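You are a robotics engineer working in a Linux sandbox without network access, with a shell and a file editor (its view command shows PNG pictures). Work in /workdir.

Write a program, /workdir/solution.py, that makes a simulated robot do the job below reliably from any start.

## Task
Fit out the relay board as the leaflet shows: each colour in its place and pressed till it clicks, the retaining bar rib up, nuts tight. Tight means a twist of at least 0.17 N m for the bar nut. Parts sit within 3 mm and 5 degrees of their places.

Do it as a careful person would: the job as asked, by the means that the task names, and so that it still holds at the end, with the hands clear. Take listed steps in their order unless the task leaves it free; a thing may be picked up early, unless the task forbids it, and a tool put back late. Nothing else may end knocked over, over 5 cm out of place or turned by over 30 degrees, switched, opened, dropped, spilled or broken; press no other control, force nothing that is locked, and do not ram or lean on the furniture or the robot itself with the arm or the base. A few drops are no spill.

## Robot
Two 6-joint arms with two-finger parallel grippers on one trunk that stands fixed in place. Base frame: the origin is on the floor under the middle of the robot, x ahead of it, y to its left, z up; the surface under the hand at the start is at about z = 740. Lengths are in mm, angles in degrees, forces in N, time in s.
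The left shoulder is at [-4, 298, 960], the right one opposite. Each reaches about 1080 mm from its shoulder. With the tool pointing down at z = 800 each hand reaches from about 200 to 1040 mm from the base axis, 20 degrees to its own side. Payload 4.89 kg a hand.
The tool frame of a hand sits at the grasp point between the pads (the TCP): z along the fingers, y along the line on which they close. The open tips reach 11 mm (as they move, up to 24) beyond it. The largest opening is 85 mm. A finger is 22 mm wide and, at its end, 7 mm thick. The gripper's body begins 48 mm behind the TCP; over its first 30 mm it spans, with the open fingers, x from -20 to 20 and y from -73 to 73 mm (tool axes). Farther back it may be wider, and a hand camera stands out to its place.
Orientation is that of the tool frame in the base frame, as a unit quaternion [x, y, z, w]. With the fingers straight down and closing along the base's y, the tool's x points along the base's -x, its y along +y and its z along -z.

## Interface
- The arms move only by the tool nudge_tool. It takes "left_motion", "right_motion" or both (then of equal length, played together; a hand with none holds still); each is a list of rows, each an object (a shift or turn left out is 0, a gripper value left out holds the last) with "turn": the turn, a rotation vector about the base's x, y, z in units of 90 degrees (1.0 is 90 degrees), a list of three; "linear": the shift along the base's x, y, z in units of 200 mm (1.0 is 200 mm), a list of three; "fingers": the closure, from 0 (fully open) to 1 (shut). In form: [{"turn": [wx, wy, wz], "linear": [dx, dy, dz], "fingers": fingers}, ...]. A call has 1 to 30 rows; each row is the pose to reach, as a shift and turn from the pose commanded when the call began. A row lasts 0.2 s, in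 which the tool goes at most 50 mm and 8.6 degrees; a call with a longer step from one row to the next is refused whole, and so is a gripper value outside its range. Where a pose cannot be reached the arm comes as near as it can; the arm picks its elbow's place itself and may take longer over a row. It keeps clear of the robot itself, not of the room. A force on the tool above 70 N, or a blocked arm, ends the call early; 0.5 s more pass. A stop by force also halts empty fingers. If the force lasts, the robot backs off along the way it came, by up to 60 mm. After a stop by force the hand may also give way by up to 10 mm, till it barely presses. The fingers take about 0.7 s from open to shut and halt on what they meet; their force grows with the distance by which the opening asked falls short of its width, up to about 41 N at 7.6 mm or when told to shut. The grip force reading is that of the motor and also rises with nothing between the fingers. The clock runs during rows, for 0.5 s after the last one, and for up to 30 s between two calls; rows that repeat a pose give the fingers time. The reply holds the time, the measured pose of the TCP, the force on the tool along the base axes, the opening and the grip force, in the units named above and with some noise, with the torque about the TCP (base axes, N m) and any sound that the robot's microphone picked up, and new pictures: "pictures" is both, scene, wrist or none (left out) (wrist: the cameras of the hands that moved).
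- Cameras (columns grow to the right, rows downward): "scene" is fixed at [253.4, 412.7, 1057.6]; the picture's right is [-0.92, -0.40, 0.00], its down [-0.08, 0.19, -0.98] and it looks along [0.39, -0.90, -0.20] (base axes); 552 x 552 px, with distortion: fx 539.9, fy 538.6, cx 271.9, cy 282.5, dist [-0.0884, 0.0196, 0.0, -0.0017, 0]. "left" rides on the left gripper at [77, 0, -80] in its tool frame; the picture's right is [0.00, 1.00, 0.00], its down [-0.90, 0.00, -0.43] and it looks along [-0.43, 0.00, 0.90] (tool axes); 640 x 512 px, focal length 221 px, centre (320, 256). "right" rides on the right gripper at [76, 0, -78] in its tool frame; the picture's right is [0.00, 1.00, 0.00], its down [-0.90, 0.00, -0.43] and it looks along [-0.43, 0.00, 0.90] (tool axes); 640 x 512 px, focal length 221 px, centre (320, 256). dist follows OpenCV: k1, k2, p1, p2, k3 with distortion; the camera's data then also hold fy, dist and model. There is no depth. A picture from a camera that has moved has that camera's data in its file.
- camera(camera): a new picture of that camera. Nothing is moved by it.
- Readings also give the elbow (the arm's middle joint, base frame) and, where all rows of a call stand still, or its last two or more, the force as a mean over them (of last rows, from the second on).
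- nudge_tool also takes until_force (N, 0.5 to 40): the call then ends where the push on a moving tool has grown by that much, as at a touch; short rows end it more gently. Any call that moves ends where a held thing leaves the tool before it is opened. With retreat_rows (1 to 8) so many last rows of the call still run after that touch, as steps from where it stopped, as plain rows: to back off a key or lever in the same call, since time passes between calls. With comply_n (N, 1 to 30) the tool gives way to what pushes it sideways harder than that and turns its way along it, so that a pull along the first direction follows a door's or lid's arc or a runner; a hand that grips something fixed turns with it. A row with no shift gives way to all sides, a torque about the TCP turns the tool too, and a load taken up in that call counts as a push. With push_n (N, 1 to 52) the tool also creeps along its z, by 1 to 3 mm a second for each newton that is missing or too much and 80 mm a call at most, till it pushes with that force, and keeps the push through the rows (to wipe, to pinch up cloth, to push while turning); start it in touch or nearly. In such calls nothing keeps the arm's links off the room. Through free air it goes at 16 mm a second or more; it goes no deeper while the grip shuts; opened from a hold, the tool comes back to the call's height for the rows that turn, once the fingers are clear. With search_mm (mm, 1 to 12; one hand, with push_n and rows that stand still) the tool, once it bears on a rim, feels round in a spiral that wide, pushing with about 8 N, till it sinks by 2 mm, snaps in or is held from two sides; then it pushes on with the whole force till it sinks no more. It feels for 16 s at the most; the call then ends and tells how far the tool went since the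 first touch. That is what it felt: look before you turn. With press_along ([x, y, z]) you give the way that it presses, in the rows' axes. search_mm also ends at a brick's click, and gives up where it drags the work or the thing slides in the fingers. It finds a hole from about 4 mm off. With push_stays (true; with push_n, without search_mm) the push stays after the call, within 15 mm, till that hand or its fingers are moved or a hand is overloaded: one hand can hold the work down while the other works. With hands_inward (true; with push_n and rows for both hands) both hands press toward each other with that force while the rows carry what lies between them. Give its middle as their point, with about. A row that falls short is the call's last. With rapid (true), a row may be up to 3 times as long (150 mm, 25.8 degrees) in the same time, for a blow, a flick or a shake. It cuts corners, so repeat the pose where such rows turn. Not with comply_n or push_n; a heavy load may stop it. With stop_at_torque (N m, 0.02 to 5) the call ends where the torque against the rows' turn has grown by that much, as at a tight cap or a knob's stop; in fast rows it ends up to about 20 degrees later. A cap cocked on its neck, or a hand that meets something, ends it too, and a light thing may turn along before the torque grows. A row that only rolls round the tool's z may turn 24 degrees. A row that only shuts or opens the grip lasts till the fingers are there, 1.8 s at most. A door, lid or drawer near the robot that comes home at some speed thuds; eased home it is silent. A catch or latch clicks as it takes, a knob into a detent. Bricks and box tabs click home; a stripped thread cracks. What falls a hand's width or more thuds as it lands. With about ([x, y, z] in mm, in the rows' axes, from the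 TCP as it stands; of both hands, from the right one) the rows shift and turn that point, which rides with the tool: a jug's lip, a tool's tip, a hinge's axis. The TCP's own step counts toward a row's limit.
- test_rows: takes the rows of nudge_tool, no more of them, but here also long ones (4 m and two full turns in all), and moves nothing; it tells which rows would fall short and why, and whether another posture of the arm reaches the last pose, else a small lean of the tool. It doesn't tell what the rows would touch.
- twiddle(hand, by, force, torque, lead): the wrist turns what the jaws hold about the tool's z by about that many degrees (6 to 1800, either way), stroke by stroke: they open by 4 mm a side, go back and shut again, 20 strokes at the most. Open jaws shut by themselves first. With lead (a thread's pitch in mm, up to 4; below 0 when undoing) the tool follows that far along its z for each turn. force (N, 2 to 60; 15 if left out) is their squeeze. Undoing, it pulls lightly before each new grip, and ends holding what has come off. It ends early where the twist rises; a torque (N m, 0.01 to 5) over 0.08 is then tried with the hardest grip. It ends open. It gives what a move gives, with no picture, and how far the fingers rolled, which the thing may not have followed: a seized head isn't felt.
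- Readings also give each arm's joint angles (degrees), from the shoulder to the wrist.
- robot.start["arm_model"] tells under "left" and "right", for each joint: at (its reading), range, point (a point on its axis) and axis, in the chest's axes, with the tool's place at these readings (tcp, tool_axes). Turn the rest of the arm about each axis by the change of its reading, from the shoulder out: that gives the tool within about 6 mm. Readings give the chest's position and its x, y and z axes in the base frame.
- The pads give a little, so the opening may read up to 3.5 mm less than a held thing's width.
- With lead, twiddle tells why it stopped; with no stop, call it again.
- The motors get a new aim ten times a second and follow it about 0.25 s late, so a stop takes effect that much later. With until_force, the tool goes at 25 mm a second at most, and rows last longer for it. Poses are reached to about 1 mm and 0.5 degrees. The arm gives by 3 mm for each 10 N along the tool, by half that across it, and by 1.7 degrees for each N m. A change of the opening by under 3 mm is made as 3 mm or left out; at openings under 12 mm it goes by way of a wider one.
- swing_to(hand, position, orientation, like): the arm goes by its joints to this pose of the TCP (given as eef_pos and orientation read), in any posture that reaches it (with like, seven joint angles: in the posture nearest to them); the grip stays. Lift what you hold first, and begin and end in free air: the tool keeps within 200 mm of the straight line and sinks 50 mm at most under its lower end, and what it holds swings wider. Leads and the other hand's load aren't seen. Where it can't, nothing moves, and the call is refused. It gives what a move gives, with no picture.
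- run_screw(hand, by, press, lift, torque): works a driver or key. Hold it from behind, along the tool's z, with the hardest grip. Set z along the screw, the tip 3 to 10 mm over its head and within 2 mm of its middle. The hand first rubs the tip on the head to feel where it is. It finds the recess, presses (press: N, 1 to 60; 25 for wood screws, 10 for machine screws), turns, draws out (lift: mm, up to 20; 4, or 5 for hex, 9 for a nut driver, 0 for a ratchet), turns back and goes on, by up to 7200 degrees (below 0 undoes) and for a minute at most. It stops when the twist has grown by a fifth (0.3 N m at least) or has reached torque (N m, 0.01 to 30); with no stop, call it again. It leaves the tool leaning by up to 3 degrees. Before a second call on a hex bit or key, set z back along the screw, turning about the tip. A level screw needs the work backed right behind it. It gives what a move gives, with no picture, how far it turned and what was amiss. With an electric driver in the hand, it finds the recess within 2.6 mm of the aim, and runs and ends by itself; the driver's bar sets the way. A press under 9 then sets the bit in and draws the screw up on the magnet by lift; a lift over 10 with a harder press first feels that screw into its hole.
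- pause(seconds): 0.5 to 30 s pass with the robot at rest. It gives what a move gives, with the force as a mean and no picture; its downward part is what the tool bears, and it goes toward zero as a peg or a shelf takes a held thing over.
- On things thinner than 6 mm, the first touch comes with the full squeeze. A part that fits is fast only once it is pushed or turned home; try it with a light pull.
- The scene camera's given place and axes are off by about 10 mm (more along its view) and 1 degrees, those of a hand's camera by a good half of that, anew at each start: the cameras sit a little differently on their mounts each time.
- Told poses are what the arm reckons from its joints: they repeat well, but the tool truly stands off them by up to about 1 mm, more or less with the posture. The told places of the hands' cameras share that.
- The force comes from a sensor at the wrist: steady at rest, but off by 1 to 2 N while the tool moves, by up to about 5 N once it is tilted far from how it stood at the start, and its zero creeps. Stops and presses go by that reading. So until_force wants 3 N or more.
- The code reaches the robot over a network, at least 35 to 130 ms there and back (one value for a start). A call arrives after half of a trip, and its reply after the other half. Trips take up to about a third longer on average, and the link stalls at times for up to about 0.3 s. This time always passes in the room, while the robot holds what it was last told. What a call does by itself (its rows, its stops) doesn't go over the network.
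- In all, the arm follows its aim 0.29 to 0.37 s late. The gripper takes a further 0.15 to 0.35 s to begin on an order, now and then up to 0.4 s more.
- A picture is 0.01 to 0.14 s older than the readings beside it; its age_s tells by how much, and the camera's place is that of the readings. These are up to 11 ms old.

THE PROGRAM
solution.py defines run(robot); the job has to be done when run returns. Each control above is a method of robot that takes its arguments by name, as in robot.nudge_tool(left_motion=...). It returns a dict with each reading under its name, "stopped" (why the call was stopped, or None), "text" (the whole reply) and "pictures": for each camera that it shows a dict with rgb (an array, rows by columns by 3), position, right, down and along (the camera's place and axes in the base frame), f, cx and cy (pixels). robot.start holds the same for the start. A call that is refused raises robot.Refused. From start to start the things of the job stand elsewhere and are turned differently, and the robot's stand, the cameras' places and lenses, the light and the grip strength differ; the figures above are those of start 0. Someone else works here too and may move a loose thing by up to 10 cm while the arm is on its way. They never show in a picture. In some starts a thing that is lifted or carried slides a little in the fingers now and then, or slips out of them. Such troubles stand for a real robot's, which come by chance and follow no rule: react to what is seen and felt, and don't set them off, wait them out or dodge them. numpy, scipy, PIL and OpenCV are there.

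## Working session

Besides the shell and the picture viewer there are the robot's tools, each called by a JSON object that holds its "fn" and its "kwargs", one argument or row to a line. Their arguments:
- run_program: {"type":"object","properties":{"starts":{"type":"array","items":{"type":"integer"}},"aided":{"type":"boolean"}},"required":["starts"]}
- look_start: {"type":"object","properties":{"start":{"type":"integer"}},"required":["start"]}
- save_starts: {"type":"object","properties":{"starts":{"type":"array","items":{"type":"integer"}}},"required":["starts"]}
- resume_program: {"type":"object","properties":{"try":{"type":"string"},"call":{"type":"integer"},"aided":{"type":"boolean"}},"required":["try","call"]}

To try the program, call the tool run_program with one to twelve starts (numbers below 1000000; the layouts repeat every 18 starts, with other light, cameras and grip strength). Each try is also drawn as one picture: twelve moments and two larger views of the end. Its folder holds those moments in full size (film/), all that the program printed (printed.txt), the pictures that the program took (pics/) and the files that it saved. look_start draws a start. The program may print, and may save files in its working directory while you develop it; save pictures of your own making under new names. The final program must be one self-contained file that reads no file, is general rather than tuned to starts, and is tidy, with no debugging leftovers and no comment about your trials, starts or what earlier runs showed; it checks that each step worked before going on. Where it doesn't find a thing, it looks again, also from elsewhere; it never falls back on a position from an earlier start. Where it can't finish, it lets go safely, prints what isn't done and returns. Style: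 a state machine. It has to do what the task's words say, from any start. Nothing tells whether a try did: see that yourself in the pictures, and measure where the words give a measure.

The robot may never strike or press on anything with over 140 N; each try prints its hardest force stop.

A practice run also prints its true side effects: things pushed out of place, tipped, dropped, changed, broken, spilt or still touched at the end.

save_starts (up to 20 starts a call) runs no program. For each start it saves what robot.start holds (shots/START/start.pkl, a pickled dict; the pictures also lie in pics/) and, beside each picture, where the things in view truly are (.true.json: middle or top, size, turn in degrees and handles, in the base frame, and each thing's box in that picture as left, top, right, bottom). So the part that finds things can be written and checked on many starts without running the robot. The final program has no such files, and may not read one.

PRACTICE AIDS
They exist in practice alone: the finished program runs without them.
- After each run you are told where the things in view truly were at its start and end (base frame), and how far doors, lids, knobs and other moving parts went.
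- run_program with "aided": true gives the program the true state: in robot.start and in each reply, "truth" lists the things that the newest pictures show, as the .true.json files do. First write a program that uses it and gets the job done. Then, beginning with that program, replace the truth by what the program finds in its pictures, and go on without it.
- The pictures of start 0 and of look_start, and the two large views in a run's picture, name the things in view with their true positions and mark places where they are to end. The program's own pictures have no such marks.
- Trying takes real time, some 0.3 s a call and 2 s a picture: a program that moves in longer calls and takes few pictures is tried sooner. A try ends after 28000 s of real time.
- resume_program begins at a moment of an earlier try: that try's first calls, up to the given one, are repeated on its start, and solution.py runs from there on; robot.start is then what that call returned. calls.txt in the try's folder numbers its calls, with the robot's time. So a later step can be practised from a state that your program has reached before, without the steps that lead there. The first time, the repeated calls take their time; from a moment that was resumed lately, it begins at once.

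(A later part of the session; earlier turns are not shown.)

```bash
cd /workdir && sed -n 1181,1600p solution.py
```

```text
    return bool(belied) and all(belied)


# ---------------------------------------------------------------------------------- planning

SLACK = 2.0


class Space:
    """Heights over the table and the walls round it: tells where the hand and the arm fit."""

    def __init__(self, table, heights, walls, open_top=None):
        self.table, self.heights, self.walls, self.open_top = table, heights, walls, open_top
        self.level = origin(table)[2]
        self.grown = {}

    def cells(self, points):
        """Points in the table's frame, and the cells under them."""
        local = place(invert(self.table), points)
        cells = np.clip(np.round(local[..., :2] - MAP_LOW).astype(int), 0, MAP_SIZE - 1)
        return local, (cells[..., 0], cells[..., 1])

    def room(self, points):
        """How far sets of points keep from other things, and from the edges of the open top."""
        cells = self.cells(points)[1]
        return [cv2.distanceTransform(free.astype(np.uint8), cv2.DIST_L2, 5)[cells].min(-1)
                for free in (self.heights <= 3, self.open_top)]

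    def clearance(self, points):
        """How far sets of points keep above things; less than zero where they reach into them."""
        local, cells = self.cells(points)
        return (local[..., 2] - self.heights[cells]).min(-1)

    def levels_near(self, spot):
        """The levels of the faces near a spot, from the lowest up."""
        heights = self.heights[self.cells(spot + circle(8))[1]]
        return self.level + np.unique([heights.min(), heights.max()])

    def heights_within(self, radius):
        """The greatest height within a radius of each cell."""
        if radius not in self.grown:
            grown = self.heights
            for _ in range(int(radius // 5)):
                grown = cv2.dilate(grown, disc(5))
            self.grown[radius] = cv2.dilate(grown, disc(radius % 5))
        return self.grown[radius]

    def holds(self, points, radius, headroom):
        """Whether all points of a set (the last axis but one) keep their distance."""
        local, cells = self.cells(points)
        above = local[..., 2] > self.heights_within(radius)[cells] + headroom
        inside = (local[..., 1] > self.walls[0] + radius) & (local[..., 1] < self.walls[1] - radius)
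        return (above & inside).all(-1)

    def admits(self, arm, poses, opening, margin, load=None, slack=0.0):
        """Which tool poses the arm can take, with a margin round the fingers and their load."""
        if len(poses) == 0:
            return np.zeros(0, bool)
        fingers, body = hand_points(round(opening))
        headroom = 1.4 if margin < 8 else margin
        _, good, links = arm.solve(poses, slack)
        good[good] = self.holds(links[good], 50 - slack, 58 - slack)
        tests = [(body, margin + 4, min(margin + 3, 10)), (fingers, margin, headroom)]
        for points, radius, above in tests + ([] if load is None else [(load, margin, headroom)]):
            for stride in (13, 1):
                for some in np.array_split(np.flatnonzero(good), len(good) // 300 + 1):
                    good[some] = self.holds(place(poses[some], points[::stride]), radius, above)
        return good


def route(arm, space, start, goal, openings, load=None):
    """Rows for a free way between two poses: up, across as low as will do, and down."""
    def raised(pose, height):
        return shift(z=max(space.level + height - origin(pose)[2], 0)) @ pose

    def across(first, second):
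        poses = arm.trace(first, second, 12, 5)
        carried = [hand_points(round(opening))[0][::13] for opening in openings]
        lowest = place(poses, np.vstack(carried + ([] if load is None else [load[::5]])))[..., 2].min()
        ends = np.minimum(*[length((origin(poses) - origin(end))[:, :2]) for end in (start, goal)]) < 30
        return lowest > space.level + PILLAR.size[2] + 3 and all(
            space.admits(arm, some, opening, margin, load, SLACK).all()
            for opening in openings for some, margin in ((poses[ends], 1), (poses[~ends], 12)))

    def rows(*keys):
        keys = [start, *keys, goal]
        legs = [arm.trace(a, b, 45 if 0 < k < len(keys) - 2 else 28)
                for k, (a, b) in enumerate(zip(keys, keys[1:])) if not np.allclose(a, b)]
        return np.concatenate(legs) if legs else goal[None]

    heights = (75, 85, 95, 105, 115, 125, 140, 170, 210, 270)
    for via_hub in (False, True):
        for height in heights:
            first, last = raised(start, height), raised(goal, height)
            upright = np.concatenate([arm.trace(start, first, 10), arm.trace(last, goal, 10)])
            _, good, links = arm.solve(upright, SLACK)
            if not good.all() or not space.holds(links + Z * 200, 42, 0).all():
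                continue
            if not via_hub and across(first, last):
                return rows(first, last)
            for pull in (0.8, 0.6) if via_hub else ():
                middle = arm.blend(first, last, [0.5])[0]
                hub = upright_near(arm, middle, pull, space.level + height)
                if across(first, hub) and across(hub, last):
                    return rows(first, hub, last)
    return None


def upright_near(arm, pose, pull, height):
    """A pose with the tool straight down, drawn in from a given pose toward the arm's middle."""
    out = origin(pose) - arm.shoulder
    ahead = unit(unit(out * [1, 1, 0]) + (1 - pull) * 2 * X)
    spot = arm.shoulder + ahead * max(pull * length(out[:2]), 450)
    roll = -arm.side * arm.solve(pose)[0][5]
    bearing = math.degrees(math.atan2(ahead[1], ahead[0]) - math.asin(
        arm.offset / length((spot - arm.shoulder)[:2])))
    return shift(spot[0], spot[1], height) @ turn(Z, bearing + roll) @ DOWN


def viewpoints(arm, target, *ranges):
    """Tool poses that show a target in the free part of the picture, with the distance, yaw, pitch
    and roll of each."""
    distance, yaw, pitch, roll = grid(*ranges)
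    tools = turn(Z, yaw) @ turn(X, roll) @ turn(Y, -pitch) @ DOWN
    spots = origin(arm.mount) + distance[:, None] * unit(np.array([-0.2, 0.0, 1.0]))
    return shift(*target) @ tools @ shift(*-spots.T), distance, yaw, pitch, roll


# ------------------------------------------------------------------------------------- grips
# A grip is the pose of the tool in the frame of the part that it holds.

HOVER = 48.0             # how far above a grip the hand stops to look
ROOMY, NARROW, TIGHT = (8.0, 3.0), (5.0, 2.0), (3.0, 1.0)    # gap to each pad, and margin round it
IN_SOCKET = (4.0, 1.5)


class Grips(NamedTuple):
    poses: np.ndarray
    widths: np.ndarray       # between the pads
    tips: np.ndarray         # the corners of the fingertips
    costs: np.ndarray

    def only(self, some):
        return Grips(*(values[some] for values in self))

    def over_table(self, pose):
        """Which grips keep the hand off the table with the part in a pose over it, and their costs then."""
        body = np.vstack([np.vstack(solid) for solid in body_solids(0) + [camera_solid()]])
        tools = pose @ self.poses
        able = (place(pose, self.tips)[..., 2].min(1) > 2.2) & (lean(tools) < 72)
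        able[able] = (tools[able, 2, :3] @ body.T).min(1) + tools[able, 2, 3] > 6.5
        return able, self._replace(costs=self.costs + (lean(tools) / 30) ** 2).only(able)


def faces_of(kind):
    """The pairs of faces by which a part can be held: a frame between them, with y along the
    line on which the fingers close, the faces' half extents along its x and z, and their gap."""
    x, y, top = kind.size
    body, half = shift(z=(kind.grip_from + top) / 2), (top - kind.grip_from) / 2
    if kind.round:
        return [(body @ turn(Z, angle), 4.0, half, y) for angle in range(0, 360, 15)]
    if kind is BAR:
        rib, edges = (body, half, y), (shift(z=5) @ turn(X, 180), 5.0, BAR_WIDTH)
        flats = [(shift(z=top / 2) @ turn(X, angle), y / 2, top) for angle in (90, 270)]
        return [(shift(along) @ face @ turn(Z, angle), 11.0, half, gap)
                for face, half, gap in [rib, edges] + flats
                for along in range(-45, 46, 15) for angle in (0, 180)]
    return ([(body @ turn(Z, angle), x / 2, half, y) for angle in (0, 180)]
            + [(body @ turn(Z, angle), y / 2, half, x) for angle in (90, 270)]
            + [(shift(z=top / 2) @ turn(X, angle), x / 2 - 2, y / 2 - 2, top + 0.5)
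               for angle in (90, 270)])


@functools.cache
def grips_of(kind):
    """Every grip in which enough of the pads bears on a part."""
    groups = []
    tilt, aside, depth = grid(np.arange(0.0, 360, 5), (-19, -14, -9, -6, -3, 0, 3, 6, 9, 14, 19),
                              np.arange(-12, 22, 1.0))
    tips = turn(Y, tilt) @ shift(aside, 0, depth)
    for face, half_x, half_z, width in faces_of(kind):
        x, z = grid(*[(np.arange(8) - 3.5) / 4 * min(half, 22) for half in (half_x, half_z)])
        on_pad = place(invert(tips), np.c_[x, 0 * x, z])
        covered = ((abs(on_pad[..., 0]) < 11) & (on_pad[..., 2] < 0)).mean(1)
        area = 4 * min(half_x, 22) * min(half_z, 22)
        bearing = np.minimum(covered * area / min(area, 330), 1)
        corners = place(tips, rectangle(11, width / 2 + 7.5))
        good = bearing > 0.28
        if kind is BAR:
            good &= (corners[..., 2].min(1) > 1 - half_z) & (abs(tilt - 180) <= 30)
        costs = (25 * (1 - bearing) ** 2 + 0.25 * abs(aside) + 0.1 * abs(origin(face)[0])
                 + 4 * (width > kind.size[1] + 1))
        groups.append((face @ tips[good] @ shift(z=-tip_reach(width)), np.full(good.sum(), width),
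                       place(face, corners[good]), costs[good]))
    return Grips(*map(np.concatenate, zip(*groups)))


def fitting_grips(kind):
    """The grips, straight from above, in which a part is fitted."""
    return kind.turns @ shift(z=kind.tips + tip_reach(kind.size[1])) @ DOWN


def tipping_grips(progress):
    """Where the shut fingers are on the bar as it lay rib down, from when they begin to tip it (0)
    to when they have done (1): their edge bears on the plate beside the rib, and follows it round."""
    angle, radius = math.radians(10 + 60 * progress), 14.1 - 0.6 * progress
    tool = shift(0, 18 + radius * math.sin(angle), 14 - radius * math.cos(angle) - tip_reach(0))
    return np.concatenate([BAR.turns @ tool @ turn(Z, angle) for angle in (90, -90)])


def tipped():
    """For each of those grips, the pose in which the bar then lies on an edge, in the same frame."""
    return np.concatenate([BAR.turns @ shift(0, 15.85, 1.1) @ turn(X, 61)] * 2)


def ways_to_rest(kind, pose):
    """How a part that lies in a pose may be let go on the table, the handiest way first."""
    if kind is BAR:
        return [kind.standing(turn(X, roll)) for roll in (0, 55, 180)]   # from 55 it settles rib up
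    rests = [rest for rest, _ in kind.rests]
    if pose[2, 2] < -0.5 and len(rests) > 2:
        rests[1] = shift(z=3) @ kind.standing(turn(Y, -100))             # it settles on its side
    return rests


def onward_grips(kind, rest):
    """The ways in which a part that rests in a given way is easily fitted or turned, each as the
    grips that it takes one after the other, and their width."""
    x, y, top = kind.size
    if kind is BAR and rest[2, 2] < 0:
        by_upper_edge = shift(0, -7, top / 2) @ turn(X, -90) @ turn(Z, [0, 0, 180, 180])
        return np.stack([tipping_grips(1), tipped() @ by_upper_edge @ shift(z=-tip_reach(top))], 1), top
    if kind is BAR:
        return invert(rest) @ kind.rests[0][0] @ fitting_grips(kind)[:, None], y
    if rest[2, 2] > 0.9:
        return fitting_grips(kind)[::4 if kind.round else 1, None], y
    if rest[2, 2] < -0.9:
        tips, width = kind.turns[::4 if kind.round else 1] @ shift(z=top - 10.5) @ turn(Y, -45), y
    else:
        thickness, width = (x, y) if abs(rest[2, 0]) > 0.7 else (y, x)
        upper_side = turn(Z, [math.degrees(math.atan2(rest[2, 1], rest[2, 0]))])
        tips = upper_side @ shift(7.5 - thickness / 2, 0, top / 2 + 1) @ turn(Y, -120)
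    return tips[:, None] @ shift(z=-tip_reach(width)), width


def lean(poses):
    """How far tools are from pointing straight down."""
    return np.degrees(np.arccos(np.clip(-poses[..., 2, 2], -1, 1)))


def effort(arm, poses, start):
    """A cost for going to poses from a given one, and for straining the arm there."""
    joints, good, _ = arm.solve(poses)
    travel = abs(joints - arm.solve(start)[0]) @ [0.03, 0.03, 0.03, 0.02, 0.02, 0.012]
    spare = np.minimum(joints - arm.limits[:, 0], arm.limits[:, 1] - joints)
    return np.where(good, travel + 5 * ramp(spare, 18, 0).sum(-1), np.inf)


def admitted(costs, admits, limit=1):
    """The indices of the cheapest few candidates that pass a test."""
    order, passed = np.argsort(costs)[:np.isfinite(costs).sum()], []
    for start in range(0, len(order), 150):
        some = order[start:start + 150]
        passed += list(some[admits(some)])
        if len(passed) >= limit:
            break
    return passed[:limit]


def hover(tools, height=HOVER):
    """Poses above those of a grip; the way down keeps the part between the fingers."""
    across = tools[..., :3, 1]
    up = unit(Z - across * across[..., 2:])
    return shift(*np.moveaxis(height * up, -1, 0)) @ tools


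@dataclass
class Plan:
    """How to take a part, and where to put it: in its place, or on the table for another grip."""
    grip: np.ndarray
    width: float
    room: tuple
    rest: np.ndarray         # how the part is to stand on the table, if it goes there
    target: np.ndarray
    final: bool
    stroke: np.ndarray = None        # if the part is only tipped: where the shut fingers go from the grip

    @property
    def opening(self):
        return self.width + 2 * self.room[0]


class Planner:
    """Finds grips for one part, and spots to put it down, among everything else."""

    def __init__(self, arm, space, kind):
        self.arm, self.space, self.kind = arm, space, kind

    def takes(self, tools, width, room):
        """Which tool poses leave room to come down open, to shut and to look from above."""
        opening, margin = width + 2 * room[0], room[1]
        good = self.space.admits(self.arm, tools, opening, margin)
        good[good] = self.space.admits(self.arm, tools[good], width, margin)
        for rise in (0, 35):
            good[good] = self.space.admits(self.arm, shift(z=rise) @ hover(tools[good]), opening, margin)
        return good

    def plan(self, pose, goal, rooms):
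        """The shortest way on for a part; without a goal it is only moved aside."""
        ways = [functools.partial(self.by_way_of_table, pose, rest) for rest in ways_to_rest(self.kind, pose)]
        if goal is not None:
            rib_down = self.kind is BAR and pose[2, 2] < 0
            ways.insert(0, functools.partial(self.tipping, pose) if rib_down
                        else functools.partial(self.direct, pose, goal))
        return next(filter(None, (way(room) for way in ways for room in rooms)), None)

    def direct(self, pose, goal, room):
        grips, width = fitting_grips(self.kind), self.kind.size[1]
        tools = pose @ grips
        costs = effort(self.arm, tools, self.arm.pose)
        costs[lean(tools) > (9 if self.kind is BAR else 3)] = np.inf
        for k in admitted(costs, lambda some: self.takes(tools[some], width, room), 3):
            target = self.fitting_pose(goal, grips[k], tools[k])
            if target is not None:
                return Plan(grips[k], width, room, self.kind.rests[0][0], target, True)
        return None

    def fitting_pose(self, goal, grip, start):
        """Of the like poses of a part in its place, the one that suits a grip best."""
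        targets = goal @ self.kind.turns
        tools = targets @ grip
        costs = effort(self.arm, tools, start)
        if self.kind is NUT:         # the wrist needs room to roll either way
            costs += abs(self.arm.solve(tools)[0][:, 5]) / 10
        if self.kind is PILLAR:      # no finger is to come between it and a relay
            costs += 60 * abs(tools[:, :3, 1] @ goal[:3, 1])
        best = admitted(costs, lambda some: self.takes(tools[some], self.kind.size[1], IN_SOCKET))
        return targets[best[0]] if best else None

    def tipping(self, pose, room):
        """A plan to tip the bar onto an edge, where it lies rib down on bare table."""
        grips, ends, targets = tipping_grips(0), tipping_grips(1), pose @ tipped()
        if lean(pose @ grips[0]) > 6 or BAR.middle(pose)[2] > self.space.level + 10:
            return None
        costs = effort(self.arm, pose @ ends, self.arm.pose)
        costs[self.space.room(place(targets, BAR.shape.surface))[0] < 2 * room[1]] = np.inf
        for k in admitted(costs, lambda some: self.takes(pose @ grips[some], 0, room)
                          & self.takes(pose @ ends[some], 0, room), 4):
            if self.by_way_of_table(targets[k], ways_to_rest(BAR, pose)[1], NARROW):
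                stroke = np.array([tipping_grips(progress)[k] for progress in np.linspace(0, 1, 13)])
                return Plan(grips[k], 0.0, (0.0, room[1]), None, targets[k], False, stroke)
        return None

    def askew(self, pose):
        """A plan in which the fingers come down askew to a part, and turn it square as they shut."""
        middle = shift(*self.kind.middle(pose))
        for angle in (0, 4, -4, 8, -8, 12, -12, 16, -16, 21, -21):
            squared = middle @ turn(Z, angle) @ invert(middle) @ pose
            plan = self.plan(squared, None, [(2 + abs(angle) / 6, TIGHT[1])])
            if plan:
                back = invert(squared) @ pose
                return replace(plan, grip=invert(back) @ plan.grip, rest=plan.rest @ back,
                               target=plan.target @ back)
        return None

    def by_way_of_table(self, pose, rest, room):
        _, grips = grips_of(self.kind).over_table(shift(z=-self.space.level) @ pose)
        rests = rest @ self.kind.turns[:1 if abs(rest[2, 2]) > 0.9 else None]
        slopes = abs(rests[:, 2, :3] @ grips.poses[:, :3, 1].T)          # of the line between the pads
        way, pick = np.nonzero(slopes < (0.7 if self.kind is BAR else 0.1))
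        able, (poses, widths, _, costs) = grips.only(pick).over_table(rests[way])
        rests, tools = rests[way[able]], pose @ poses
        costs += effort(self.arm, tools, self.arm.pose)

        def takes(some):
            good = np.zeros(len(some), bool)
            for width in np.unique(widths[some]):
                same = widths[some] == width
                good[same] = self.takes(tools[some[same]], width, room)
            return good

        for _ in range(8):
            best = admitted(costs, takes)
            if not best:
                return None
            rest, grip, width = rests[best[0]], poses[best[0]], widths[best[0]]
            target = self.spot(rest, grip, width, pose @ grip)
            if target is not None:
                return Plan(grip, width, room, rest, target, False)
            alike = abs((rests @ poses - rest @ grip)[:, :3, :3]).max((1, 2)) < 0.01
            costs[alike | (costs < costs[best[0]])] = np.inf
        return None

    def spot(self, rest, grip, width, start):
        """A pose on bare table for a held part, from which it can be taken on."""
        kind, space = self.kind, self.space
        ways, next_width = onward_grips(kind, rest)
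        x, y, yaw = grid(np.arange(-200.0, 180, 20), np.arange(-400.0, 400, 20), np.arange(0.0, 360, 15))
        poses = space.table @ shift(x, y) @ turn(Z, yaw) @ rest
        room, inland = space.room(place(poses, kind.shape.probes if kind is BAR else kind.shape.corners))
        poses, room, inland = (some[(room > 12) & (inland > 32)] for some in (poses, room, inland))
        costs = (effort(self.arm, poses @ grip, start) + 12 * ramp(room, 42, 12) + 10 * ramp(inland, 120, 32)
                 + np.min([effort(self.arm, poses @ way[-1], start) for way in ways], 0)
                 + length(origin(poses) - origin(start)) / 50
                 + length(origin(poses) - origin(space.table)) / 120)

        def takes(some):
            good = self.takes(poses[some] @ grip, width, ROOMY)
            good[good] = np.any([np.all([self.takes(poses[some[good]] @ next_grip, next_width, ROOMY)
                                         for next_grip in way], 0) for way in ways], 0)
            return good

        best = admitted(costs, takes)
        return poses[best[0]] if best else None


# ------------------------------------------------------------------------------------- bench

@dataclass(eq=False)
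class Part:
```

```bash
cd /workdir && sed -n 1600,1980p solution.py
```

```text
class Part:
    kind: Kind
    colour: str
    pose: np.ndarray
    flat: bool = False       # it is known to rest flat on the table
    fitted: bool = False
    views: list = field(default_factory=list)     # close views of it as it lies now

    def __str__(self):
        return f'{self.colour} {self.kind.name}'

    @property
    def middle(self):
        return self.kind.middle(self.pose)

    def offset(self, pose):
        """How far the part's corners are from those of a pose."""
        corners = self.kind.shape.corners
        return length(place(pose, corners) - place(self.pose, corners)).max()


def blind_space(board, arm):
    """The room that can be counted on before the table is mapped: round the board, and as far to
    the side as the arm stands already."""
    behind = np.arange(MAP_SIZE[0]) + MAP_LOW[0] - 165
    heights = np.clip(behind * LEAFLET_SLOPE, 70, UNSEEN).astype(np.int16)
    links = place(invert(board), arm.solve(arm.pose)[2])
    hand = place(invert(board) @ arm.pose, hand_points(FULL_OPENING)[1])
    wall = min(-435, links[:, 1].min() - 50, hand[:, 1].min() - 17)
    return Space(board @ shift(z=-BOARD_HEIGHT), np.tile(heights[:, None], MAP_SIZE[1]), (wall, 5000))


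class Bench:
    """What is known of the board, the table and the parts, and the moves that rely on it."""

    def __init__(self, arm, board):
        self.arm, self.board = arm, board
        self.palette = self.map = self.held = None
        self.parts = []
        self.clutter = np.zeros(MAP_SIZE, bool)      # where things stand that are no parts
        self.touched = np.zeros(MAP_SIZE, bool)      # where the fingers have met something: slivers count

    @property
    def table(self):
        return self.board @ shift(z=-BOARD_HEIGHT)

    @property
    def level(self):
        return origin(self.table)[2]

    @property
    def resting(self):
        return [part for part in self.parts if part is not self.held]

    @property
    def loose(self):
        return [part for part in self.resting if not part.fitted]

    # the map

    def outline(self, part, margin):
        return footprint(place(invert(self.table) @ part.pose, part.kind.shape.corners), margin)

    def around(self, spot, radius):
        return footprint(place(invert(self.table), spot + circle(radius)))

    def known_heights(self, without=()):
        """The heights of the board and of the parts."""
        heights = np.zeros(MAP_SIZE, np.int16)
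        paint(heights, BOARD_SHAPE, shift(z=BOARD_HEIGHT))
        for part in self.resting:
            if part not in without:
                paint(heights, part.kind.shape, invert(self.table) @ part.pose)
        return heights

    def other_heights(self):
        """The heights of everything else, less the slivers that known things hide from view."""
        covered = footprint(rectangle(*BOARD_HALF), 3)
        for part in self.resting:
            covered |= self.outline(part, 3)
        heights = np.minimum(self.map.heights, self.map.ceiling) * ~covered
        fringe = cv2.dilate(covered.astype(np.uint8), disc(12)) > 0
        return np.select([self.touched, fringe], [heights, cv2.morphologyEx(heights, cv2.MORPH_OPEN, disc(4))],
                         cv2.morphologyEx(heights, cv2.MORPH_OPEN, disc(2)))

    def space(self, without=()):
        """The room for the arm, perhaps as if some parts were not there."""
        if self.map is None:
            return blind_space(self.board, self.arm)
        heights = np.maximum(self.other_heights(), self.known_heights(without))
        return Space(self.table, heights, self.map.walls, self.map.open_top)

    def ground(self):
        """What a fallen part may lie on: the table, the board and the fitted parts."""
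        heights = np.zeros(MAP_SIZE, np.int16)
        paint(heights, SLAB, shift(z=BOARD_HEIGHT))
        for part in self.parts:
            if part.fitted:
                paint(heights, part.kind.shape, invert(self.table) @ part.pose)
        return Space(self.table, cv2.erode(heights, disc(2)), self.map.walls)

    def planner(self, part, without=()):
        return Planner(self.arm, self.space([part, *without]), part.kind)

    def draw_map(self, views):
        self.palette = Palette(views, self.board)
        self.map = TableMap(self.table)
        self.notice(*views)
        self.map.find_bounds()

    def notice(self, *views):
        """Take views into the map."""
        known = self.known_heights()
        for view in views:
            view.palette = self.palette
            if self.map is not None and self.held is None:
                self.map.update(view, known)

    def notice_touch(self):
        """Take into the map that the fingers have met something, until it is seen not to be so."""
        self.touched |= self.around(origin(self.arm.pose), 55)
        for tip, _ in finger_solids(self.arm.opening)[::2]:
            corners = place(invert(self.table) @ self.arm.pose, tip)
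            under = footprint(corners, 2)
            self.map.heights[under] = np.maximum(self.map.heights[under], corners[:, 2].min() + 2)

    # the parts

    def missing(self):
        """How many parts of each kind and colour are not accounted for."""
        return (collections.Counter((step.kind, step.colour) for step in leaflet())
                - collections.Counter((part.kind, part.colour) for part in self.parts))

    def vacant(self, where):
        """Those cells of the map in which a missing part could lie."""
        where = where & self.map.open_top & ~self.clutter
        for part in self.loose:
            where &= ~self.outline(part, 1)
        return where

    def enrol(self, part, where):
        """Take a part into the list if it lies in those cells of the map."""
        if (self.around(part.middle, 1) & where).any():
            self.parts.append(part)

    def take_stock(self, views):
        """Find the bar, and the parts that rest flat on the table."""
        where = ~footprint(rectangle(*BOARD_HALF))
        self.retrieve(views, BAR, 'metal', self.map.open_top, 0.0)
        for (kind, colour), count in self.missing().items():
            vacant = self.vacant(where)
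            for pose in [] if kind is BAR else find_flat(views, self.table, kind, colour, vacant, count):
                self.enrol(Part(kind, colour, pose, flat=True), vacant)
        if not self.missing():
            self.clutter = cv2.dilate(self.other_heights(), disc(3)) > 0

    def retrieve(self, views, kind, colour, where, doubt):
        """Look through views for a part, however it lies, and tell whether it was found."""
        if not views:
            return False
        count, ground = len(self.parts), self.ground()
        self.screen(views, colour)
        if kind is BAR:
            where = self.map.open_top
            pose, rating = find_bar(views, ground, where)
        else:
            where = self.vacant(where)
            pose, rating = find_stray(views, ground, kind, colour, where)
        if rating > kind.rating - doubt:
            self.enrol(Part(kind, colour, pose), where)
        return len(self.parts) > count

    def screen(self, views, colour, subject=None):
        """Let views know which fitted parts stand in the way, or have the colour that is sought."""
        for view in views:
            view.hide_behind([(part.kind.shape, part.pose, part.colour == colour)
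                              for part in self.parts if part.fitted and part is not subject])
        return views

    def forget(self, part):
        """Strike off a part that is not where it was; its place counts as taken till seen bare."""
        if part is self.held:
            self.held = None
        else:
            paint(self.map.heights, part.kind.shape, invert(self.table) @ part.pose)
        self.parts.remove(part)

    def pick_up(self, part):
        near = self.outline(part, 12)
        self.map.heights[near] = self.other_heights()[near]
        self.held = part

    def put_down(self, pose):
        part, self.held = self.held, None
        part.pose, part.flat, part.views = pose, False, []

    # moves

    def go(self, pose, opening=None, load=None, look=True):
        """Go to a pose by a free way, and look from there."""
        openings = {round(self.arm.opening), round(opening or self.arm.opening)}
        way = route(self.arm, self.space(), self.arm.pose, pose, openings, load)
        if way is None:
            raise Trouble('there is no free way')
        view = self.arm.follow(way, opening, look)
        if look:
            self.notice(view)
        return view

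    def look_at(self, target, distance, yaw=0.0, pitch=0.0):
        """A view of a place, from about the given side of the board, as a list of one or none."""
        arm, space = self.arm, self.space()
        poses, distances, yaws, pitches, rolls = viewpoints(
            arm, target, distance + np.array([0, 50, 110]), np.arange(-180.0, 180, 15),
            pitch + np.array([0, 10, 20, 30, 45]), (0, 15, -15, 30, -30))
        costs = (abs(pitches - pitch) + abs(rolls) + abs(wrap(yaws - yaw - heading(self.board))) / 4
                 + (distances - distance) / 2)
        for k in admitted(costs, lambda some: space.admits(arm, poses[some], FULL_OPENING, 12), 6):
            if route(arm, space, arm.pose, poses[k], {round(arm.opening), FULL_OPENING}) is not None:
                return [self.go(poses[k], FULL_OPENING)]
        return []

    def look_round(self, target, distance):
        """Views of a place from three sides."""
        return [view for yaw, pitch in ((0, 0), (75, 15), (-75, 15))
                for view in self.look_at(target, distance, yaw, pitch)]

    def look_over(self, yaw=0.0):
        """Views of the table all round the board."""
        spots = ((-130, 0), (-130, 250), (10, 270), (140, 250), (150, 0), (140, -250), (10, -270),
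                 (-130, -250))
        return [view for x, y in spots for view in self.look_at(
            origin(self.table @ shift(x, y)), 280, yaw, 10 * (x > 100))]


# --------------------------------------------------------------------------- the state machine

OUTLOOKS = ((25, 0), (20, 25), (20, -25), (35, 0), (5, 0))       # pitch and yaw of a hand that seeks the board
SEARCH_WIDTHS = (3, 5)   # of the spirals in which a way in is felt for
PLUG_PUSHES = (20, 30, 40)       # N, tried in turn till a plug has snapped in
NUT_LEAD, NUT_THREAD = 1.0, 6.0  # how far a nut goes in one turn, and in all
NUT_TORQUE = 0.33        # N m asked of the wrist, which leaves well over the 0.17 that is due
SETBACKS, STATES = 14, 200       # allowed for each step


class Job:
    """Each state is a method that does its share and returns the next state, or None."""

    def __init__(self, robot):
        self.robot = robot
        self.arms = [Arm(robot, hand) for hand in ('right', 'left')]
        self.overviews = [arm.view() for arm in self.arms]
        self.ruled_out = []      # places that seemed to hold what was sought, and did not
        self.views = []
        self.todo = leaflet()
        self.bench = self.arm = self.part = self.plan = None
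        self.setbacks = self.vain_searches = self.states = 0

    def run(self):
        state = self.find_board
        while state:
            self.states += 1
            if self.setbacks > SETBACKS or self.states > STATES:
                state = self.withdraw
            try:
                state = state()
            except Exception as trouble:     # a refused call or any other fault is a setback too
                print(f'{state.__name__}: {trouble}')
                state = self.after_setback(state)
        for step in self.todo:
            print('not done:', step)

    def after_setback(self, state):
        self.setbacks += 1
        if state == self.withdraw:
            return None
        return self.recover if self.bench and self.bench.parts else self.look_about

    @property
    def step(self):
        return self.todo[0]

    @property
    def goal(self):
        return self.bench.board @ self.step.place

    @property
    def doubt(self):
        """How far a sighting's rating may fall short; it grows while a part cannot be found."""
        return min(0.2 + 0.07 * self.vain_searches, 0.45)

    @property
    def holding(self):
        return -4 < self.arm.opening - self.plan.width < 2.5

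    @property
    def held_pose(self):
        return self.arm.pose @ invert(self.plan.grip)

    @property
    def height(self):
        """How far the held part is above its target."""
        return origin(self.held_pose)[2] - origin(self.plan.target)[2]

    def above_target(self, height):
        """The pose of the tool that has the held part so far above its target."""
        return shift(z=height) @ self.plan.target @ self.plan.grip

    # getting to know the bench

    def find_board(self):
        """Find the board in the hands' pictures, and take the arm that is nearer to it."""
        board, match = guess_board(self.overviews, (650, 0), 750, TABLE_LEVEL + BOARD_HEIGHT, 5.0)
        if match < max(0.7 - 0.04 * self.setbacks, 0.55):
            raise Trouble('the board is not plain to see yet')
        self.arms.sort(key=lambda arm: length(origin(board) - arm.shoulder))
        self.bench = Bench(self.arm, board @ turn(Z, 180 * (board[:3, 0] @ origin(board) < 0)))
        return self.park_other_arm

    def look_about(self):
        """Look ahead with both hands; one that stands far out to the side is drawn in for that."""
        pitch, yaw = OUTLOOKS[(self.setbacks - 1) % len(OUTLOOKS)]
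        level = TABLE_LEVEL + 350
        for arm in self.arms:
            x, y, z = origin(arm.pose)
            arm.move(shift(z=max(level - z, 0)) @ arm.pose, 30)
            outlook = shift(x, np.clip(y, -480, 480), level) @ turn(Z, yaw) @ turn(Y, -pitch) @ DOWN
            self.overviews.append(arm.move(outlook, 30, look=True))
        return self.find_board

    def park_other_arm(self):
        """Draw the arm that is farther from the board out of the way."""
        idle = self.arms[1]
        for x, y in ((380, 420), (330, 330), (380, 200)):
            parked = shift(x, -y * idle.side, TABLE_LEVEL + 310) @ DOWN
            way = route(idle, blind_space(self.bench.board, idle), idle.pose, parked, [FULL_OPENING])
            if way is not None:
                idle.follow(way)
                break
        return self.confirm_board

    def confirm_board(self):
        """Make sure of the board by its sockets."""
        bench = self.bench
        for yaw in (0, 60, -60):
            for view in bench.look_at(origin(bench.board), 260, yaw):
                board, sockets = board_near(view, bench.board)
                if sockets >= 5:
                    bench.board, self.views = board, [view]
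                    return self.calibrate_camera
                self.overviews.append(view)
        raise Trouble('the sockets were not seen')

    def calibrate_camera(self):
        """Find how the camera sits on the hand, by looking at the sockets from all sides."""
        bench, boards = self.bench, [self.bench.board]
        for yaw, pitch in ((-80, 20), (-140, 0), (0, 22), (0, -20), (80, 20), (130, 0)):
            for view in bench.look_at(origin(bench.board), 205, yaw, pitch):
                board, sockets = best_fit([board_near(view, bench.board), board_in_view(view, bench.board, 24)])
                if sockets >= 4 and length(turn_between(board, bench.board)) < 5:
                    self.views.append(view)
                    boards.append(board)
        sides = np.array([view.tool[:2, 1] for view in self.views])
        if len(sides) < 4 or (sides @ sides.T).min() > 0.3:
            raise Trouble('the sockets were not seen from enough sides')
        self.arm.mount, bench.board = calibrate(self.views, boards, self.arm.mount)
        return self.map_table

    def map_table(self):
        """Look the table over, feel its level, and find the parts."""
        bench, arm = self.bench, self.arm
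        views = self.views + bench.look_over()
        bench.draw_map(views)
        level = self.feel_table() + BOARD_HEIGHT
        arm.mount, bench.board = calibrate(views, [bench.board] * len(views), arm.mount, level)
        bench.draw_map(views)
        bench.take_stock(views)
        self.views, self.setbacks = [], 0
        return self.choose
```

```bash
cd /workdir && sed -n 1981,2350p solution.py
```

```text
    def feel_table(self):
        """The table's level, by a touch of the shut fingers on a bare spot near the board."""
        bench, arm, space = self.bench, self.arm, self.bench.space()
        x, y, yaw = grid(np.arange(-200.0, 180, 10), np.arange(-300.0, 300, 10), (0, 90, -90))
        tools = bench.table @ shift(x, y, tip_reach(0) + 2) @ turn(Z, yaw) @ DOWN
        room, inland = space.room(origin(tools)[:, None])
        costs = np.hypot(x, y) + abs(yaw) / 3 + 300 * ramp(np.minimum(room, inland - 20), 32, 12)
        for k in admitted(costs, lambda some: Planner(arm, space, None).takes(tools[some], 0, ROOMY)):
            bench.go(hover(tools[k]), 1, look=False)
            arm.feel(hover(tools[k], 5), 4, 6)
            met = arm.feel(hover(tools[k], -8), 0.5, 3.5)
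            level = origin(arm.pose)[2] - tip_reach(0)
            arm.move(hover(tools[k]))
            if met and abs(level - bench.level) < 4:
                return level
        return bench.level

    # choosing and finding the next part

    def choose(self):
        """Decide which part to take next, and how."""
        self.part = None
        if not self.todo:
            return self.withdraw
        bench, step = self.bench, self.step
        parts = [part for part in bench.loose if (part.kind, part.colour) == (step.kind, step.colour)]
        parts.sort(key=lambda part: length(part.middle - origin(self.goal)))
        if not parts:
            return self.search
        circuit = footprint(rectangle(*CIRCUIT_HALF))
        on_board = [part for part in bench.loose if (bench.outline(part, 0) & circuit).any()]
        choices = [(part, self.goal if part in parts else None) for part in on_board or parts]
        for part, goal in choices:
            if (part.flat or part.views) and self.adopt(part, goal, (ROOMY, NARROW)):
                return self.approach
            if not part.views:
                self.part = part
                return self.study
        for part, goal in choices:
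            if self.adopt(part, goal, (TIGHT,)):
                return self.approach
        self.part = choices[0][0]
        return self.make_room

    def adopt(self, part, goal, rooms, away_from=None):
        """Make a plan for a part, and tell whether there is one."""
        self.part, planner = part, self.bench.planner(part)
        if away_from:
            planner.space.open_top = planner.space.open_top & ~self.bench.around(away_from.middle, 110)
        for pose in part.kind.readings(part.pose):
            self.plan = planner.plan(pose, goal, rooms)
            if self.plan:
                part.pose = pose
                return True
        return False

    def make_room(self):
        """Free a part that the hand cannot get at: move its neighbours away, or take it askew."""
        bench, hemmed = self.bench, self.part
        near = [part for part in bench.loose
                if part is not hemmed and (bench.outline(part, 0) & bench.around(hemmed.middle, 110)).any()]
        if not bench.planner(hemmed, near).plan(hemmed.pose, None, (TIGHT,)):
            self.plan = bench.planner(hemmed).askew(hemmed.pose)
            if self.plan:
                return self.approach
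        for part in sorted(near, key=lambda part: length(part.middle - hemmed.middle)):
            if self.adopt(part, None, (ROOMY, NARROW, TIGHT), hemmed):
                return self.approach if part.flat or part.views else self.study
        self.part = hemmed
        raise Trouble(f'there is no way to take the {hemmed}')

    def study(self):
        """Look at the part closely from three sides, and fit it afresh."""
        bench, part, ground = self.bench, self.part, self.bench.ground()
        part.views = bench.screen(bench.look_round(part.middle, 240 if part.kind is BAR else 195), part.colour)
        if not part.views:
            raise Trouble(f'the {part} cannot be looked at')
        if part.kind is BAR:
            pose, rating = fit_bar(part.views, part.pose, ground)
        else:
            sighting = (part.views, part.kind, part.colour)
            pose, rating = fit_flat(*sighting, np.r_[part.middle[:2], bench.level])
            slanted = best_fit([fit_freely(*sighting, part.middle, ground),
                                refine_freely(*sighting, part.pose, 2, 8, ground)])
            on_table = ground.clearance(place(pose, part.kind.shape.probes)) > -1
            part.flat = on_table and rating > slanted[1] - 0.07
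            pose, rating = (pose, rating) if part.flat else slanted
        another = any(length(other.middle - part.kind.middle(pose)) < 10 for other in bench.loose if other is not part)
        if another or rating < part.kind.rating - self.doubt:
            self.ruled_out.append(part.middle)
            raise Trouble(f'the {part} is not where it seemed to be')
        part.pose = pose
        return self.choose

    def search(self):
        """Look for a part round where it was last known to be, and then all over the table."""
        bench, lost = self.bench, self.part
        if lost in bench.loose:
            bench.forget(lost)
        sought, self.part = lost or self.step, None
        if not bench.missing()[sought.kind, sought.colour]:
            return self.choose
        where = bench.map.open_top.copy()
        for spot in self.ruled_out[-3:]:
            where &= ~bench.around(spot, 12)
        if lost:
            spot = np.r_[lost.middle[:2], bench.level + BOARD_HEIGHT]
            if bench.retrieve(bench.look_round(spot, 250), lost.kind, lost.colour,
                              where & bench.around(spot, 190), self.doubt):
                return self.choose
        yaw = (0, 50, -50)[self.vain_searches % 3]
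        if bench.retrieve(bench.look_over(yaw) + bench.look_round(origin(bench.board), 230),
                          sought.kind, sought.colour, where, self.doubt):
            return self.choose
        self.vain_searches += 1
        self.ruled_out = []
        raise Trouble(f'the {sought.colour} {sought.kind.name} is not to be seen')

    # handling a part

    def approach(self):
        """Go above the grip, and make sure by a picture that the part lies as it should."""
        bench, part, plan = self.bench, self.part, self.plan
        views = bench.screen([bench.go(hover(part.pose @ plan.grip), plan.opening)], part.colour)
        if part.flat:
            pose, _ = refine_flat(views, part.kind, part.colour, part.pose, 2, 4)
        else:
            pose, _ = refine_freely(views + part.views, part.kind, part.colour, part.pose, 1, 2.5, bench.ground())
        match, moved = Match(views[0], part.kind, part.colour, pose), part.offset(pose)
        allowance = self.doubt + 0.1 if part.views else 0.1
        unlike = match.share > 0.3 and match(pose) < part.kind.rating - allowance
        if not part.views and (unlike or moved > 4.5):
            return self.study
        if unlike:
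            self.ruled_out.append(part.middle)
            raise Trouble(f'the {part} is not where it was')
        tools, part.pose = np.array([part.pose, pose]) @ plan.grip, pose
        free = bench.planner(part).takes(tools, plan.width, (plan.room[0], TIGHT[1]))
        if moved < 6 and (free[1] or free[0] and moved < 3):
            return self.take if plan.stroke is None else self.tip_over
        return self.choose

    def tip_over(self):
        """Tip the bar, which lies rib down, onto its side with the shut fingers."""
        arm, part, plan = self.arm, self.part, self.plan
        tool = part.pose @ plan.grip
        if arm.feel(hover(tool, 5), 4, 6):
            raise Trouble(f'the fingers met something above the {part}')
        arm.move(hover(tool, 1), 1)
        arm.call(part.pose @ plan.stroke, until_force=20)
        self.bench.pick_up(part)
        self.bench.put_down(plan.target)
        arm.move(hover(arm.pose), 10)
        return self.choose

    def take(self):
        """Come down round the part, shut the fingers and lift."""
        arm, part, plan = self.arm, self.part, self.plan
        tool = part.pose @ plan.grip
        arm.move(hover(tool, HOVER - 8), 6)
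        arm.feel(tool, 2.5, 5)
        miss = place(invert(tool), origin(arm.pose)[None])[0]
        if length(miss) > 3.5:
            self.bench.notice_touch()
            raise Trouble(f'the fingers met something beside the {part}')
        arm.set_fingers(0)
        if part.kind is BAR and arm.opening > plan.width + 2.5:      # they have caught the plate under the rib
            arm.set_fingers(plan.opening)
            arm.move(hover(arm.pose, 2))
            arm.set_fingers(0)
        if not self.holding:
            opening = arm.opening
            arm.set_fingers(plan.opening)
            raise Trouble(f'the fingers shut to {opening:.0f} mm, not on the {part}')
        plan.grip = plan.grip @ shift(miss[0], 0, miss[2])
        self.bench.pick_up(part)
        arm.move(hover(tool), 8)
        return self.carry

    def carry(self):
        """Bring the part above its target."""
        part, plan = self.part, self.plan
        height = max(HOVER, self.step.entry + 20) if plan.final else HOVER
        self.bench.go(self.above_target(height), load=place(invert(plan.grip), part.kind.shape.surface),
                      look=False)
        self.make_sure_of_hold()
        if not plan.final:
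            return self.set_down
        return {NUT: self.start_nut, PILLAR: self.slip_on, BAR: self.slip_on}.get(part.kind, self.plug_in)

    def make_sure_of_hold(self):
        if not self.holding:
            raise Trouble(f'the {self.part} has left the fingers')

    def set_down(self):
        """Lower the part till it touches the table, and let go."""
        for height, step, force in ((8, 4, 6), (-6, 0.5, 3), (-20, 0.5, 3)):
            if self.arm.feel(self.above_target(height), step, force):
                break
        if self.height > 14:
            raise Trouble('the spot on the table is not free')
        square = abs(self.plan.rest[2, :3]).max() > 0.999
        as_planned = abs(self.height) < 3.5 and not self.setbacks
        self.let_go(self.plan.target, ROOMY[0])
        self.part.flat = square and as_planned and self.part.kind is not BAR
        return self.choose

    def let_go(self, pose, gap):
        self.arm.set_fingers(self.plan.width + 2 * gap)
        self.bench.put_down(pose)
        self.arm.move(hover(self.arm.pose), 10)

    # fitting a part

    def lower_to_entry(self):
        """Lower the part from above its socket or stud till it meets that, or is a little way in."""
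        arm, entry = self.arm, self.step.entry
        if self.height < entry + 5:
            arm.move(shift(z=entry + 8 - self.height) @ arm.pose, 5)
        if not arm.feel(self.above_target(entry + 6), 4, 6):
            arm.feel(self.above_target(entry - 8), 0.6, 4)

    def plug_in(self):
        """Feel a plug into its socket, hold it upright there and push it in."""
        arm = self.arm
        arm.heard_snap = False
        for width in SEARCH_WIDTHS:
            self.lower_to_entry()
            arm.feel_round(width, 8)
            self.make_sure_of_hold()
            entered = self.height < RIM_HEIGHT - 1.8
            if entered or arm.heard_snap:
                break
        upright = shift(*origin(self.held_pose) - origin(self.plan.target)) @ self.above_target(0)
        arm.move(upright)
        arm.feel(shift(z=-35) @ upright, 1.2, PLUG_PUSHES[0] + 4)
        if not entered and not arm.heard_snap:
            raise Trouble(f'the {self.step} did not go in')
        self.let_go(self.plan.target, IN_SOCKET[0])
        self.part.fitted = arm.heard_snap
        return self.press_home

    def press_home(self):
        """Press on a plug's top with the shut fingers, so that it has snapped in and sits square."""
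        arm, part, grip = self.arm, self.part, self.plan.grip
        top = part.pose @ shift(*Z * (part.kind.size[2] + tip_reach(0)) - origin(grip)) @ grip
        arm.set_fingers(1)
        met = arm.feel(shift(z=6) @ top, 4, 6) or arm.feel(shift(z=-4) @ top, 0.8, 4)
        for force in PLUG_PUSHES if met else ():
            arm.feel(shift(z=-32) @ top, 1.1, force)
            if arm.heard_snap:
                break
        part.fitted = met and arm.heard_snap
        arm.move(shift(z=35) @ top)
        if not part.fitted:
            raise Trouble(f'the {self.step} did not snap in')
        return self.check

    def slip_on(self):
        """Feel a pillar or the bar over the studs, and push it down to its seat."""
        arm, entry = self.arm, self.step.entry
        for width in SEARCH_WIDTHS:
            self.lower_to_entry()
            if self.height < entry - 7:
                arm.feel(self.above_target(-2), 2, 4)
            if self.height > 1.5:
                arm.feel_round(width, 12)
            if 1.5 < self.height < entry - 4:
                arm.feel(shift(z=-self.height - 20) @ arm.pose, 1.2, 22)
            self.make_sure_of_hold()
            if self.height < 2.5:
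                self.let_go(self.plan.target, IN_SOCKET[0])
                self.part.fitted = True
                return self.check
        raise Trouble(f'the {self.step} did not go down')

    def start_nut(self):
        """Feel a nut onto its stud, where it sinks as far as its thread begins."""
        for width in SEARCH_WIDTHS:
            self.lower_to_entry()
            if self.height > self.step.entry - 4:
                self.arm.feel_round(width, 8)
            self.make_sure_of_hold()
            if self.height < self.step.entry - 3:
                return self.tighten
        raise Trouble(f'the {self.step} did not go on')

    def tighten(self):
        """Run the nut down its stud until the twist rises; take it off again if it will not seat."""
        arm = self.arm
        tight, run_down = False, 0.0
        while not tight and run_down < 1.7 * NUT_THREAD:
            tight, angle = arm.twiddle(1080, NUT_TORQUE, NUT_LEAD)
            run_down += max(angle, 90) / 360 * NUT_LEAD
        if tight and (run_down > NUT_THREAD - 1 or self.height < 1.5):
            self.let_go(self.plan.target, IN_SOCKET[0] + 2)
            self.part.fitted = True
            return self.check
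        for _ in range(4):
            if not self.holding:
                arm.twiddle(-1080, 2 * NUT_TORQUE, -NUT_LEAD)
        raise Trouble(f'the {self.step} did not seat')

    def check(self):
        """Make sure by pictures that the part stays in its place."""
        bench, part = self.bench, self.part

        def in_place(views):
            pose, rating = refine_flat(bench.screen(views, part.colour, part), part.kind, part.colour,
                                       part.pose, 1, 0, 5)
            return rating > 0.5 and part.offset(pose) < 5

        view = self.arm.move(self.arm.pose, look=True)
        bench.notice(view)
        if not in_place([view]) and not in_place(bench.look_round(part.middle, 210)):
            part.fitted = False
            raise Trouble(f'the {self.step} has not stayed there')
        return self.tick_off

    def tick_off(self):
        """Count the step as done."""
        print('done:', self.todo.pop(0))
        self.ruled_out, self.arm.missed = [], []
        self.setbacks = self.vain_searches = self.states = 0
        return self.choose

    # setbacks

    def recover(self):
        """Back off after a setback, and go on from how things are then."""
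        bench, arm = self.bench, self.arm
        arm.read(self.robot.pause(seconds=1))
        if bench.held and not self.holding:
            self.part.pose = self.held_pose
            bench.forget(self.part)
        rise = max(bench.level + 110 - origin(arm.pose)[2], 0)
        if rise > 1:
            arm.move(hover(arm.pose, rise), 8)
        if self.part and self.part.fitted:
            return self.tick_off
        return self.put_aside if bench.held else self.search if self.todo else self.withdraw

    def put_aside(self):
        """Find a spot on the table for a part that cannot go where it was meant to."""
        bench, part, plan = self.bench, self.part, self.plan
        if not plan.final:
            taken = footprint(place(invert(bench.table) @ plan.target, part.kind.shape.corners), 15)
            bench.map.heights[taken] = PILLAR.size[2]
        target = bench.planner(part).spot(plan.rest, plan.grip, plan.width, self.arm.pose)
        if target is None:
            raise Trouble(f'there is no spot for the {part}')
        plan.target, plan.final = target, False
        return self.carry

    def withdraw(self):
        """Let go of anything that is still held, on whatever is below it, and take the hand away."""
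        bench, arm = self.bench, self.arm
        if bench is None:
            return None
        if bench.held:
            arm.feel(shift(z=bench.level - origin(arm.pose)[2]) @ arm.pose, 4, 4)
            self.let_go(self.held_pose, NARROW[0])
        bench.look_at(origin(bench.board), 330)
        return None


def run(robot):
    Job(robot).run()
```

```bash
cd /workdir && cp -r dev/src bak/src_12 && cat dev/plan_test.py | head -60 && (time timeout 560 dev/py dev/plan_test.py 0 1 2 3 4 5 2>&1 | tail -40)
```

```text
from data import *
import sys,types
for s in map(int,sys.argv[1:]):
    e=pickle.load(open(f'/workdir/data/det{s}.pkl','rb'))
    robot=types.SimpleNamespace(start=pickle.load(open(f'/workdir/shots/{s}/start.pkl','rb')))
    arm=Arm(robot,e['hand']); arm.mount=load(s)['mount']; b=Bench(arm,e['board']); b.map=e['map0']
    arm.pose=b.board@shift(z=200)@DOWN
    for n,ps in e['res'].items(): b.parts+=[Part(*kind_of(n),p) for p in ps]
    out=[];t0=time.time()
    def go(pose,ops,load=None,without=None):
        w=route(arm,b.space(),arm.pose,pose,ops,load)
        if w is None: out.append('NOWAY'); pickle.dump((arm.pose,pose,ops,load,b.space().heights),open(f'/tmp/noway{s}_{len(out)}.pkl','wb'))
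        arm.pose=pose; return 0 if w is None else len(w)
    def do(part,plan):
        tool=part.pose@plan.grip
        n=go(hover(tool),[plan.opening]); b.pick_up(part)
        n+=go(shift(z=max(48,step.entry+20) if plan.final else 48)@plan.target@plan.grip,[plan.width],place(invert(plan.grip),part.kind.shape.surface))
        b.held=None; part.pose=plan.target; part.fitted=plan.final
        tag={ROOMY:'',NARROW:'n',TIGHT:'T'}[plan.room]
        if plan.final: out.append('F'+tag)
        else: out.append(f"{'S' if abs(plan.target[2,2])>.9 else 'L'}{tag}({lean(tool):.0f},{lean(plan.target@plan.grip):.0f},w{plan.width:.0f})")
        if n>60: out.append(f'[{n}]')
    bar=[p for p in b.parts if p.kind is BAR][0]; d=loadp(s); bar.pose=fit_bar(views_of(d["views"],bar.middle,4,110),bar.pose,b.ground())[0]
    if (b.outline(bar,0)&footprint(rectangle(*CIRCUIT_HALF))).any():
        plan=Planner(arm,b.space([bar]),BAR).plan(bar.pose,None,(ROOMY,NARROW,TIGHT))
        out.append('bar aside:')
        if plan: do(bar,plan)
        else: out.append('NONE')
    for step in leaflet():
        out.append('|'+step.kind.name[0])
        for k in range(4):
            cands=[p for p in b.parts if p.kind is step.kind and p.colour==step.colour and not p.fitted]
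            cands.sort(key=lambda p:length(p.middle-origin(arm.pose)))
            for rooms in ((ROOMY,NARROW),(TIGHT,)):
                for part in cands:
                    plan=Planner(arm,b.space([part]),part.kind).plan(part.pose,b.board@step.place,rooms)
                    if plan: break
                if plan: break
            if not plan:
                out.append(f'NONE@{place(invert(b.table),part.middle[None])[0].round()}'); part.fitted=True; b.map.heights[b.outline(part,8)]=0; part.pose=b.board@step.place; break
            do(part,plan)
            if plan.final: break
    print(s,' '.join(out),round(time.time()-t0),flush=True)
0 |r S(30,60,w28) F |r S(30,60,w28) F |r S(40,50,w28) F |r S(30,60,w28) F |f S(25,65,w25) F |f S(25,65,w25) F |f S(25,65,w25) F |t S(25,65,w23) F |t L(0,0,w23) S(25,65,w23) F |t L(0,0,w24) S(25,65,w23) F |t S(35,55,w23) F |p F |p F |b F |n F |n F 26
1 bar aside: S(6,0,w14) |r S(20,70,w28) F |r L(0,0,w41) S(40,50,w28) F |r S(25,65,w28) F |r S(30,60,w28) F |f L(0,0,w25) S(25,65,w25) F |f S(25,65,w25) F |f S(25,65,w25) F |t S(25,65,w23) F |t L(0,0,w23) S(25,65,w23) F |t S(25,65,w23) F |t L(0,0,w23) S(25,65,w23) F |p F |p S(10,10,w16) F |b F |n S(5,5,w24) F |n S(20,20,w24) F 42
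2 |r L(0,0,w28) S(30,60,w28) F |r L(0,0,w28) S(35,55,w28) F |r S(40,50,w28) F |r S(40,50,w28) F |f S(45,45,w25) F |f S(25,65,w25) F |f L(15,15,w25) S(25,65,w25) F |t L(0,0,w24) S(25,65,w23) F |t S(25,65,w23) F |t L(10,10,w23) S(25,65,w23) F |t L(40,40,w24) S(25,65,w23) F |p S(20,20,w16) F |p S(25,25,w16) F |b F |n F |n S(20,20,w24) F 35
3 |r S(30,60,w28) F |r S(25,65,w28) F |r L(0,0,w28) S(40,50,w28) F |r S(25,65,w28) F |f S(25,65,w25) F |f L(0,0,w27) S(25,65,w25) F |f Sn(25,65,w25) F |t L(0,0,w23) S(25,65,w23) F |t S(25,65,w23) F |t L(0,0,w24) S(25,65,w23) F |t L(5,5,w24) S(25,65,w23) F |p F |p F |b F |n F |n F 29
4 |r S(40,50,w28) F |r S(40,50,w28) F |r S(30,60,w28) F |r S(30,60,w28) F |f S(25,65,w25) F |f S(25,65,w25) F |f S(25,65,w25) F |t S(25,65,w23) F |t L(0,0,w23) S(25,65,w23) F |t L(0,0,w23) S(25,65,w23) F |t S(25,65,w23) F |p F |p F |b F |n F |n S(10,10,w24) F 26
5 |r S(30,60,w28) F |r S(40,50,w28) F |r L(50,50,w41) [63] S(35,55,w28) F |r S(30,60,w28) F |f S(25,65,w25) F |f S(25,65,w25) F |f L(5,5,w25) S(25,65,w25) F |t L(5,5,w24) S(25,65,w23) F |t L(5,5,w24) S(25,65,w23) F |t L(10,10,w24) S(25,65,w23) F |t L(25,25,w24) S(25,65,w23) F |p F |p F |b F |n F |n S(10,10,w24) F 29
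real	3m7.993s
user	3m5.936s
sys	0m3.190s
```

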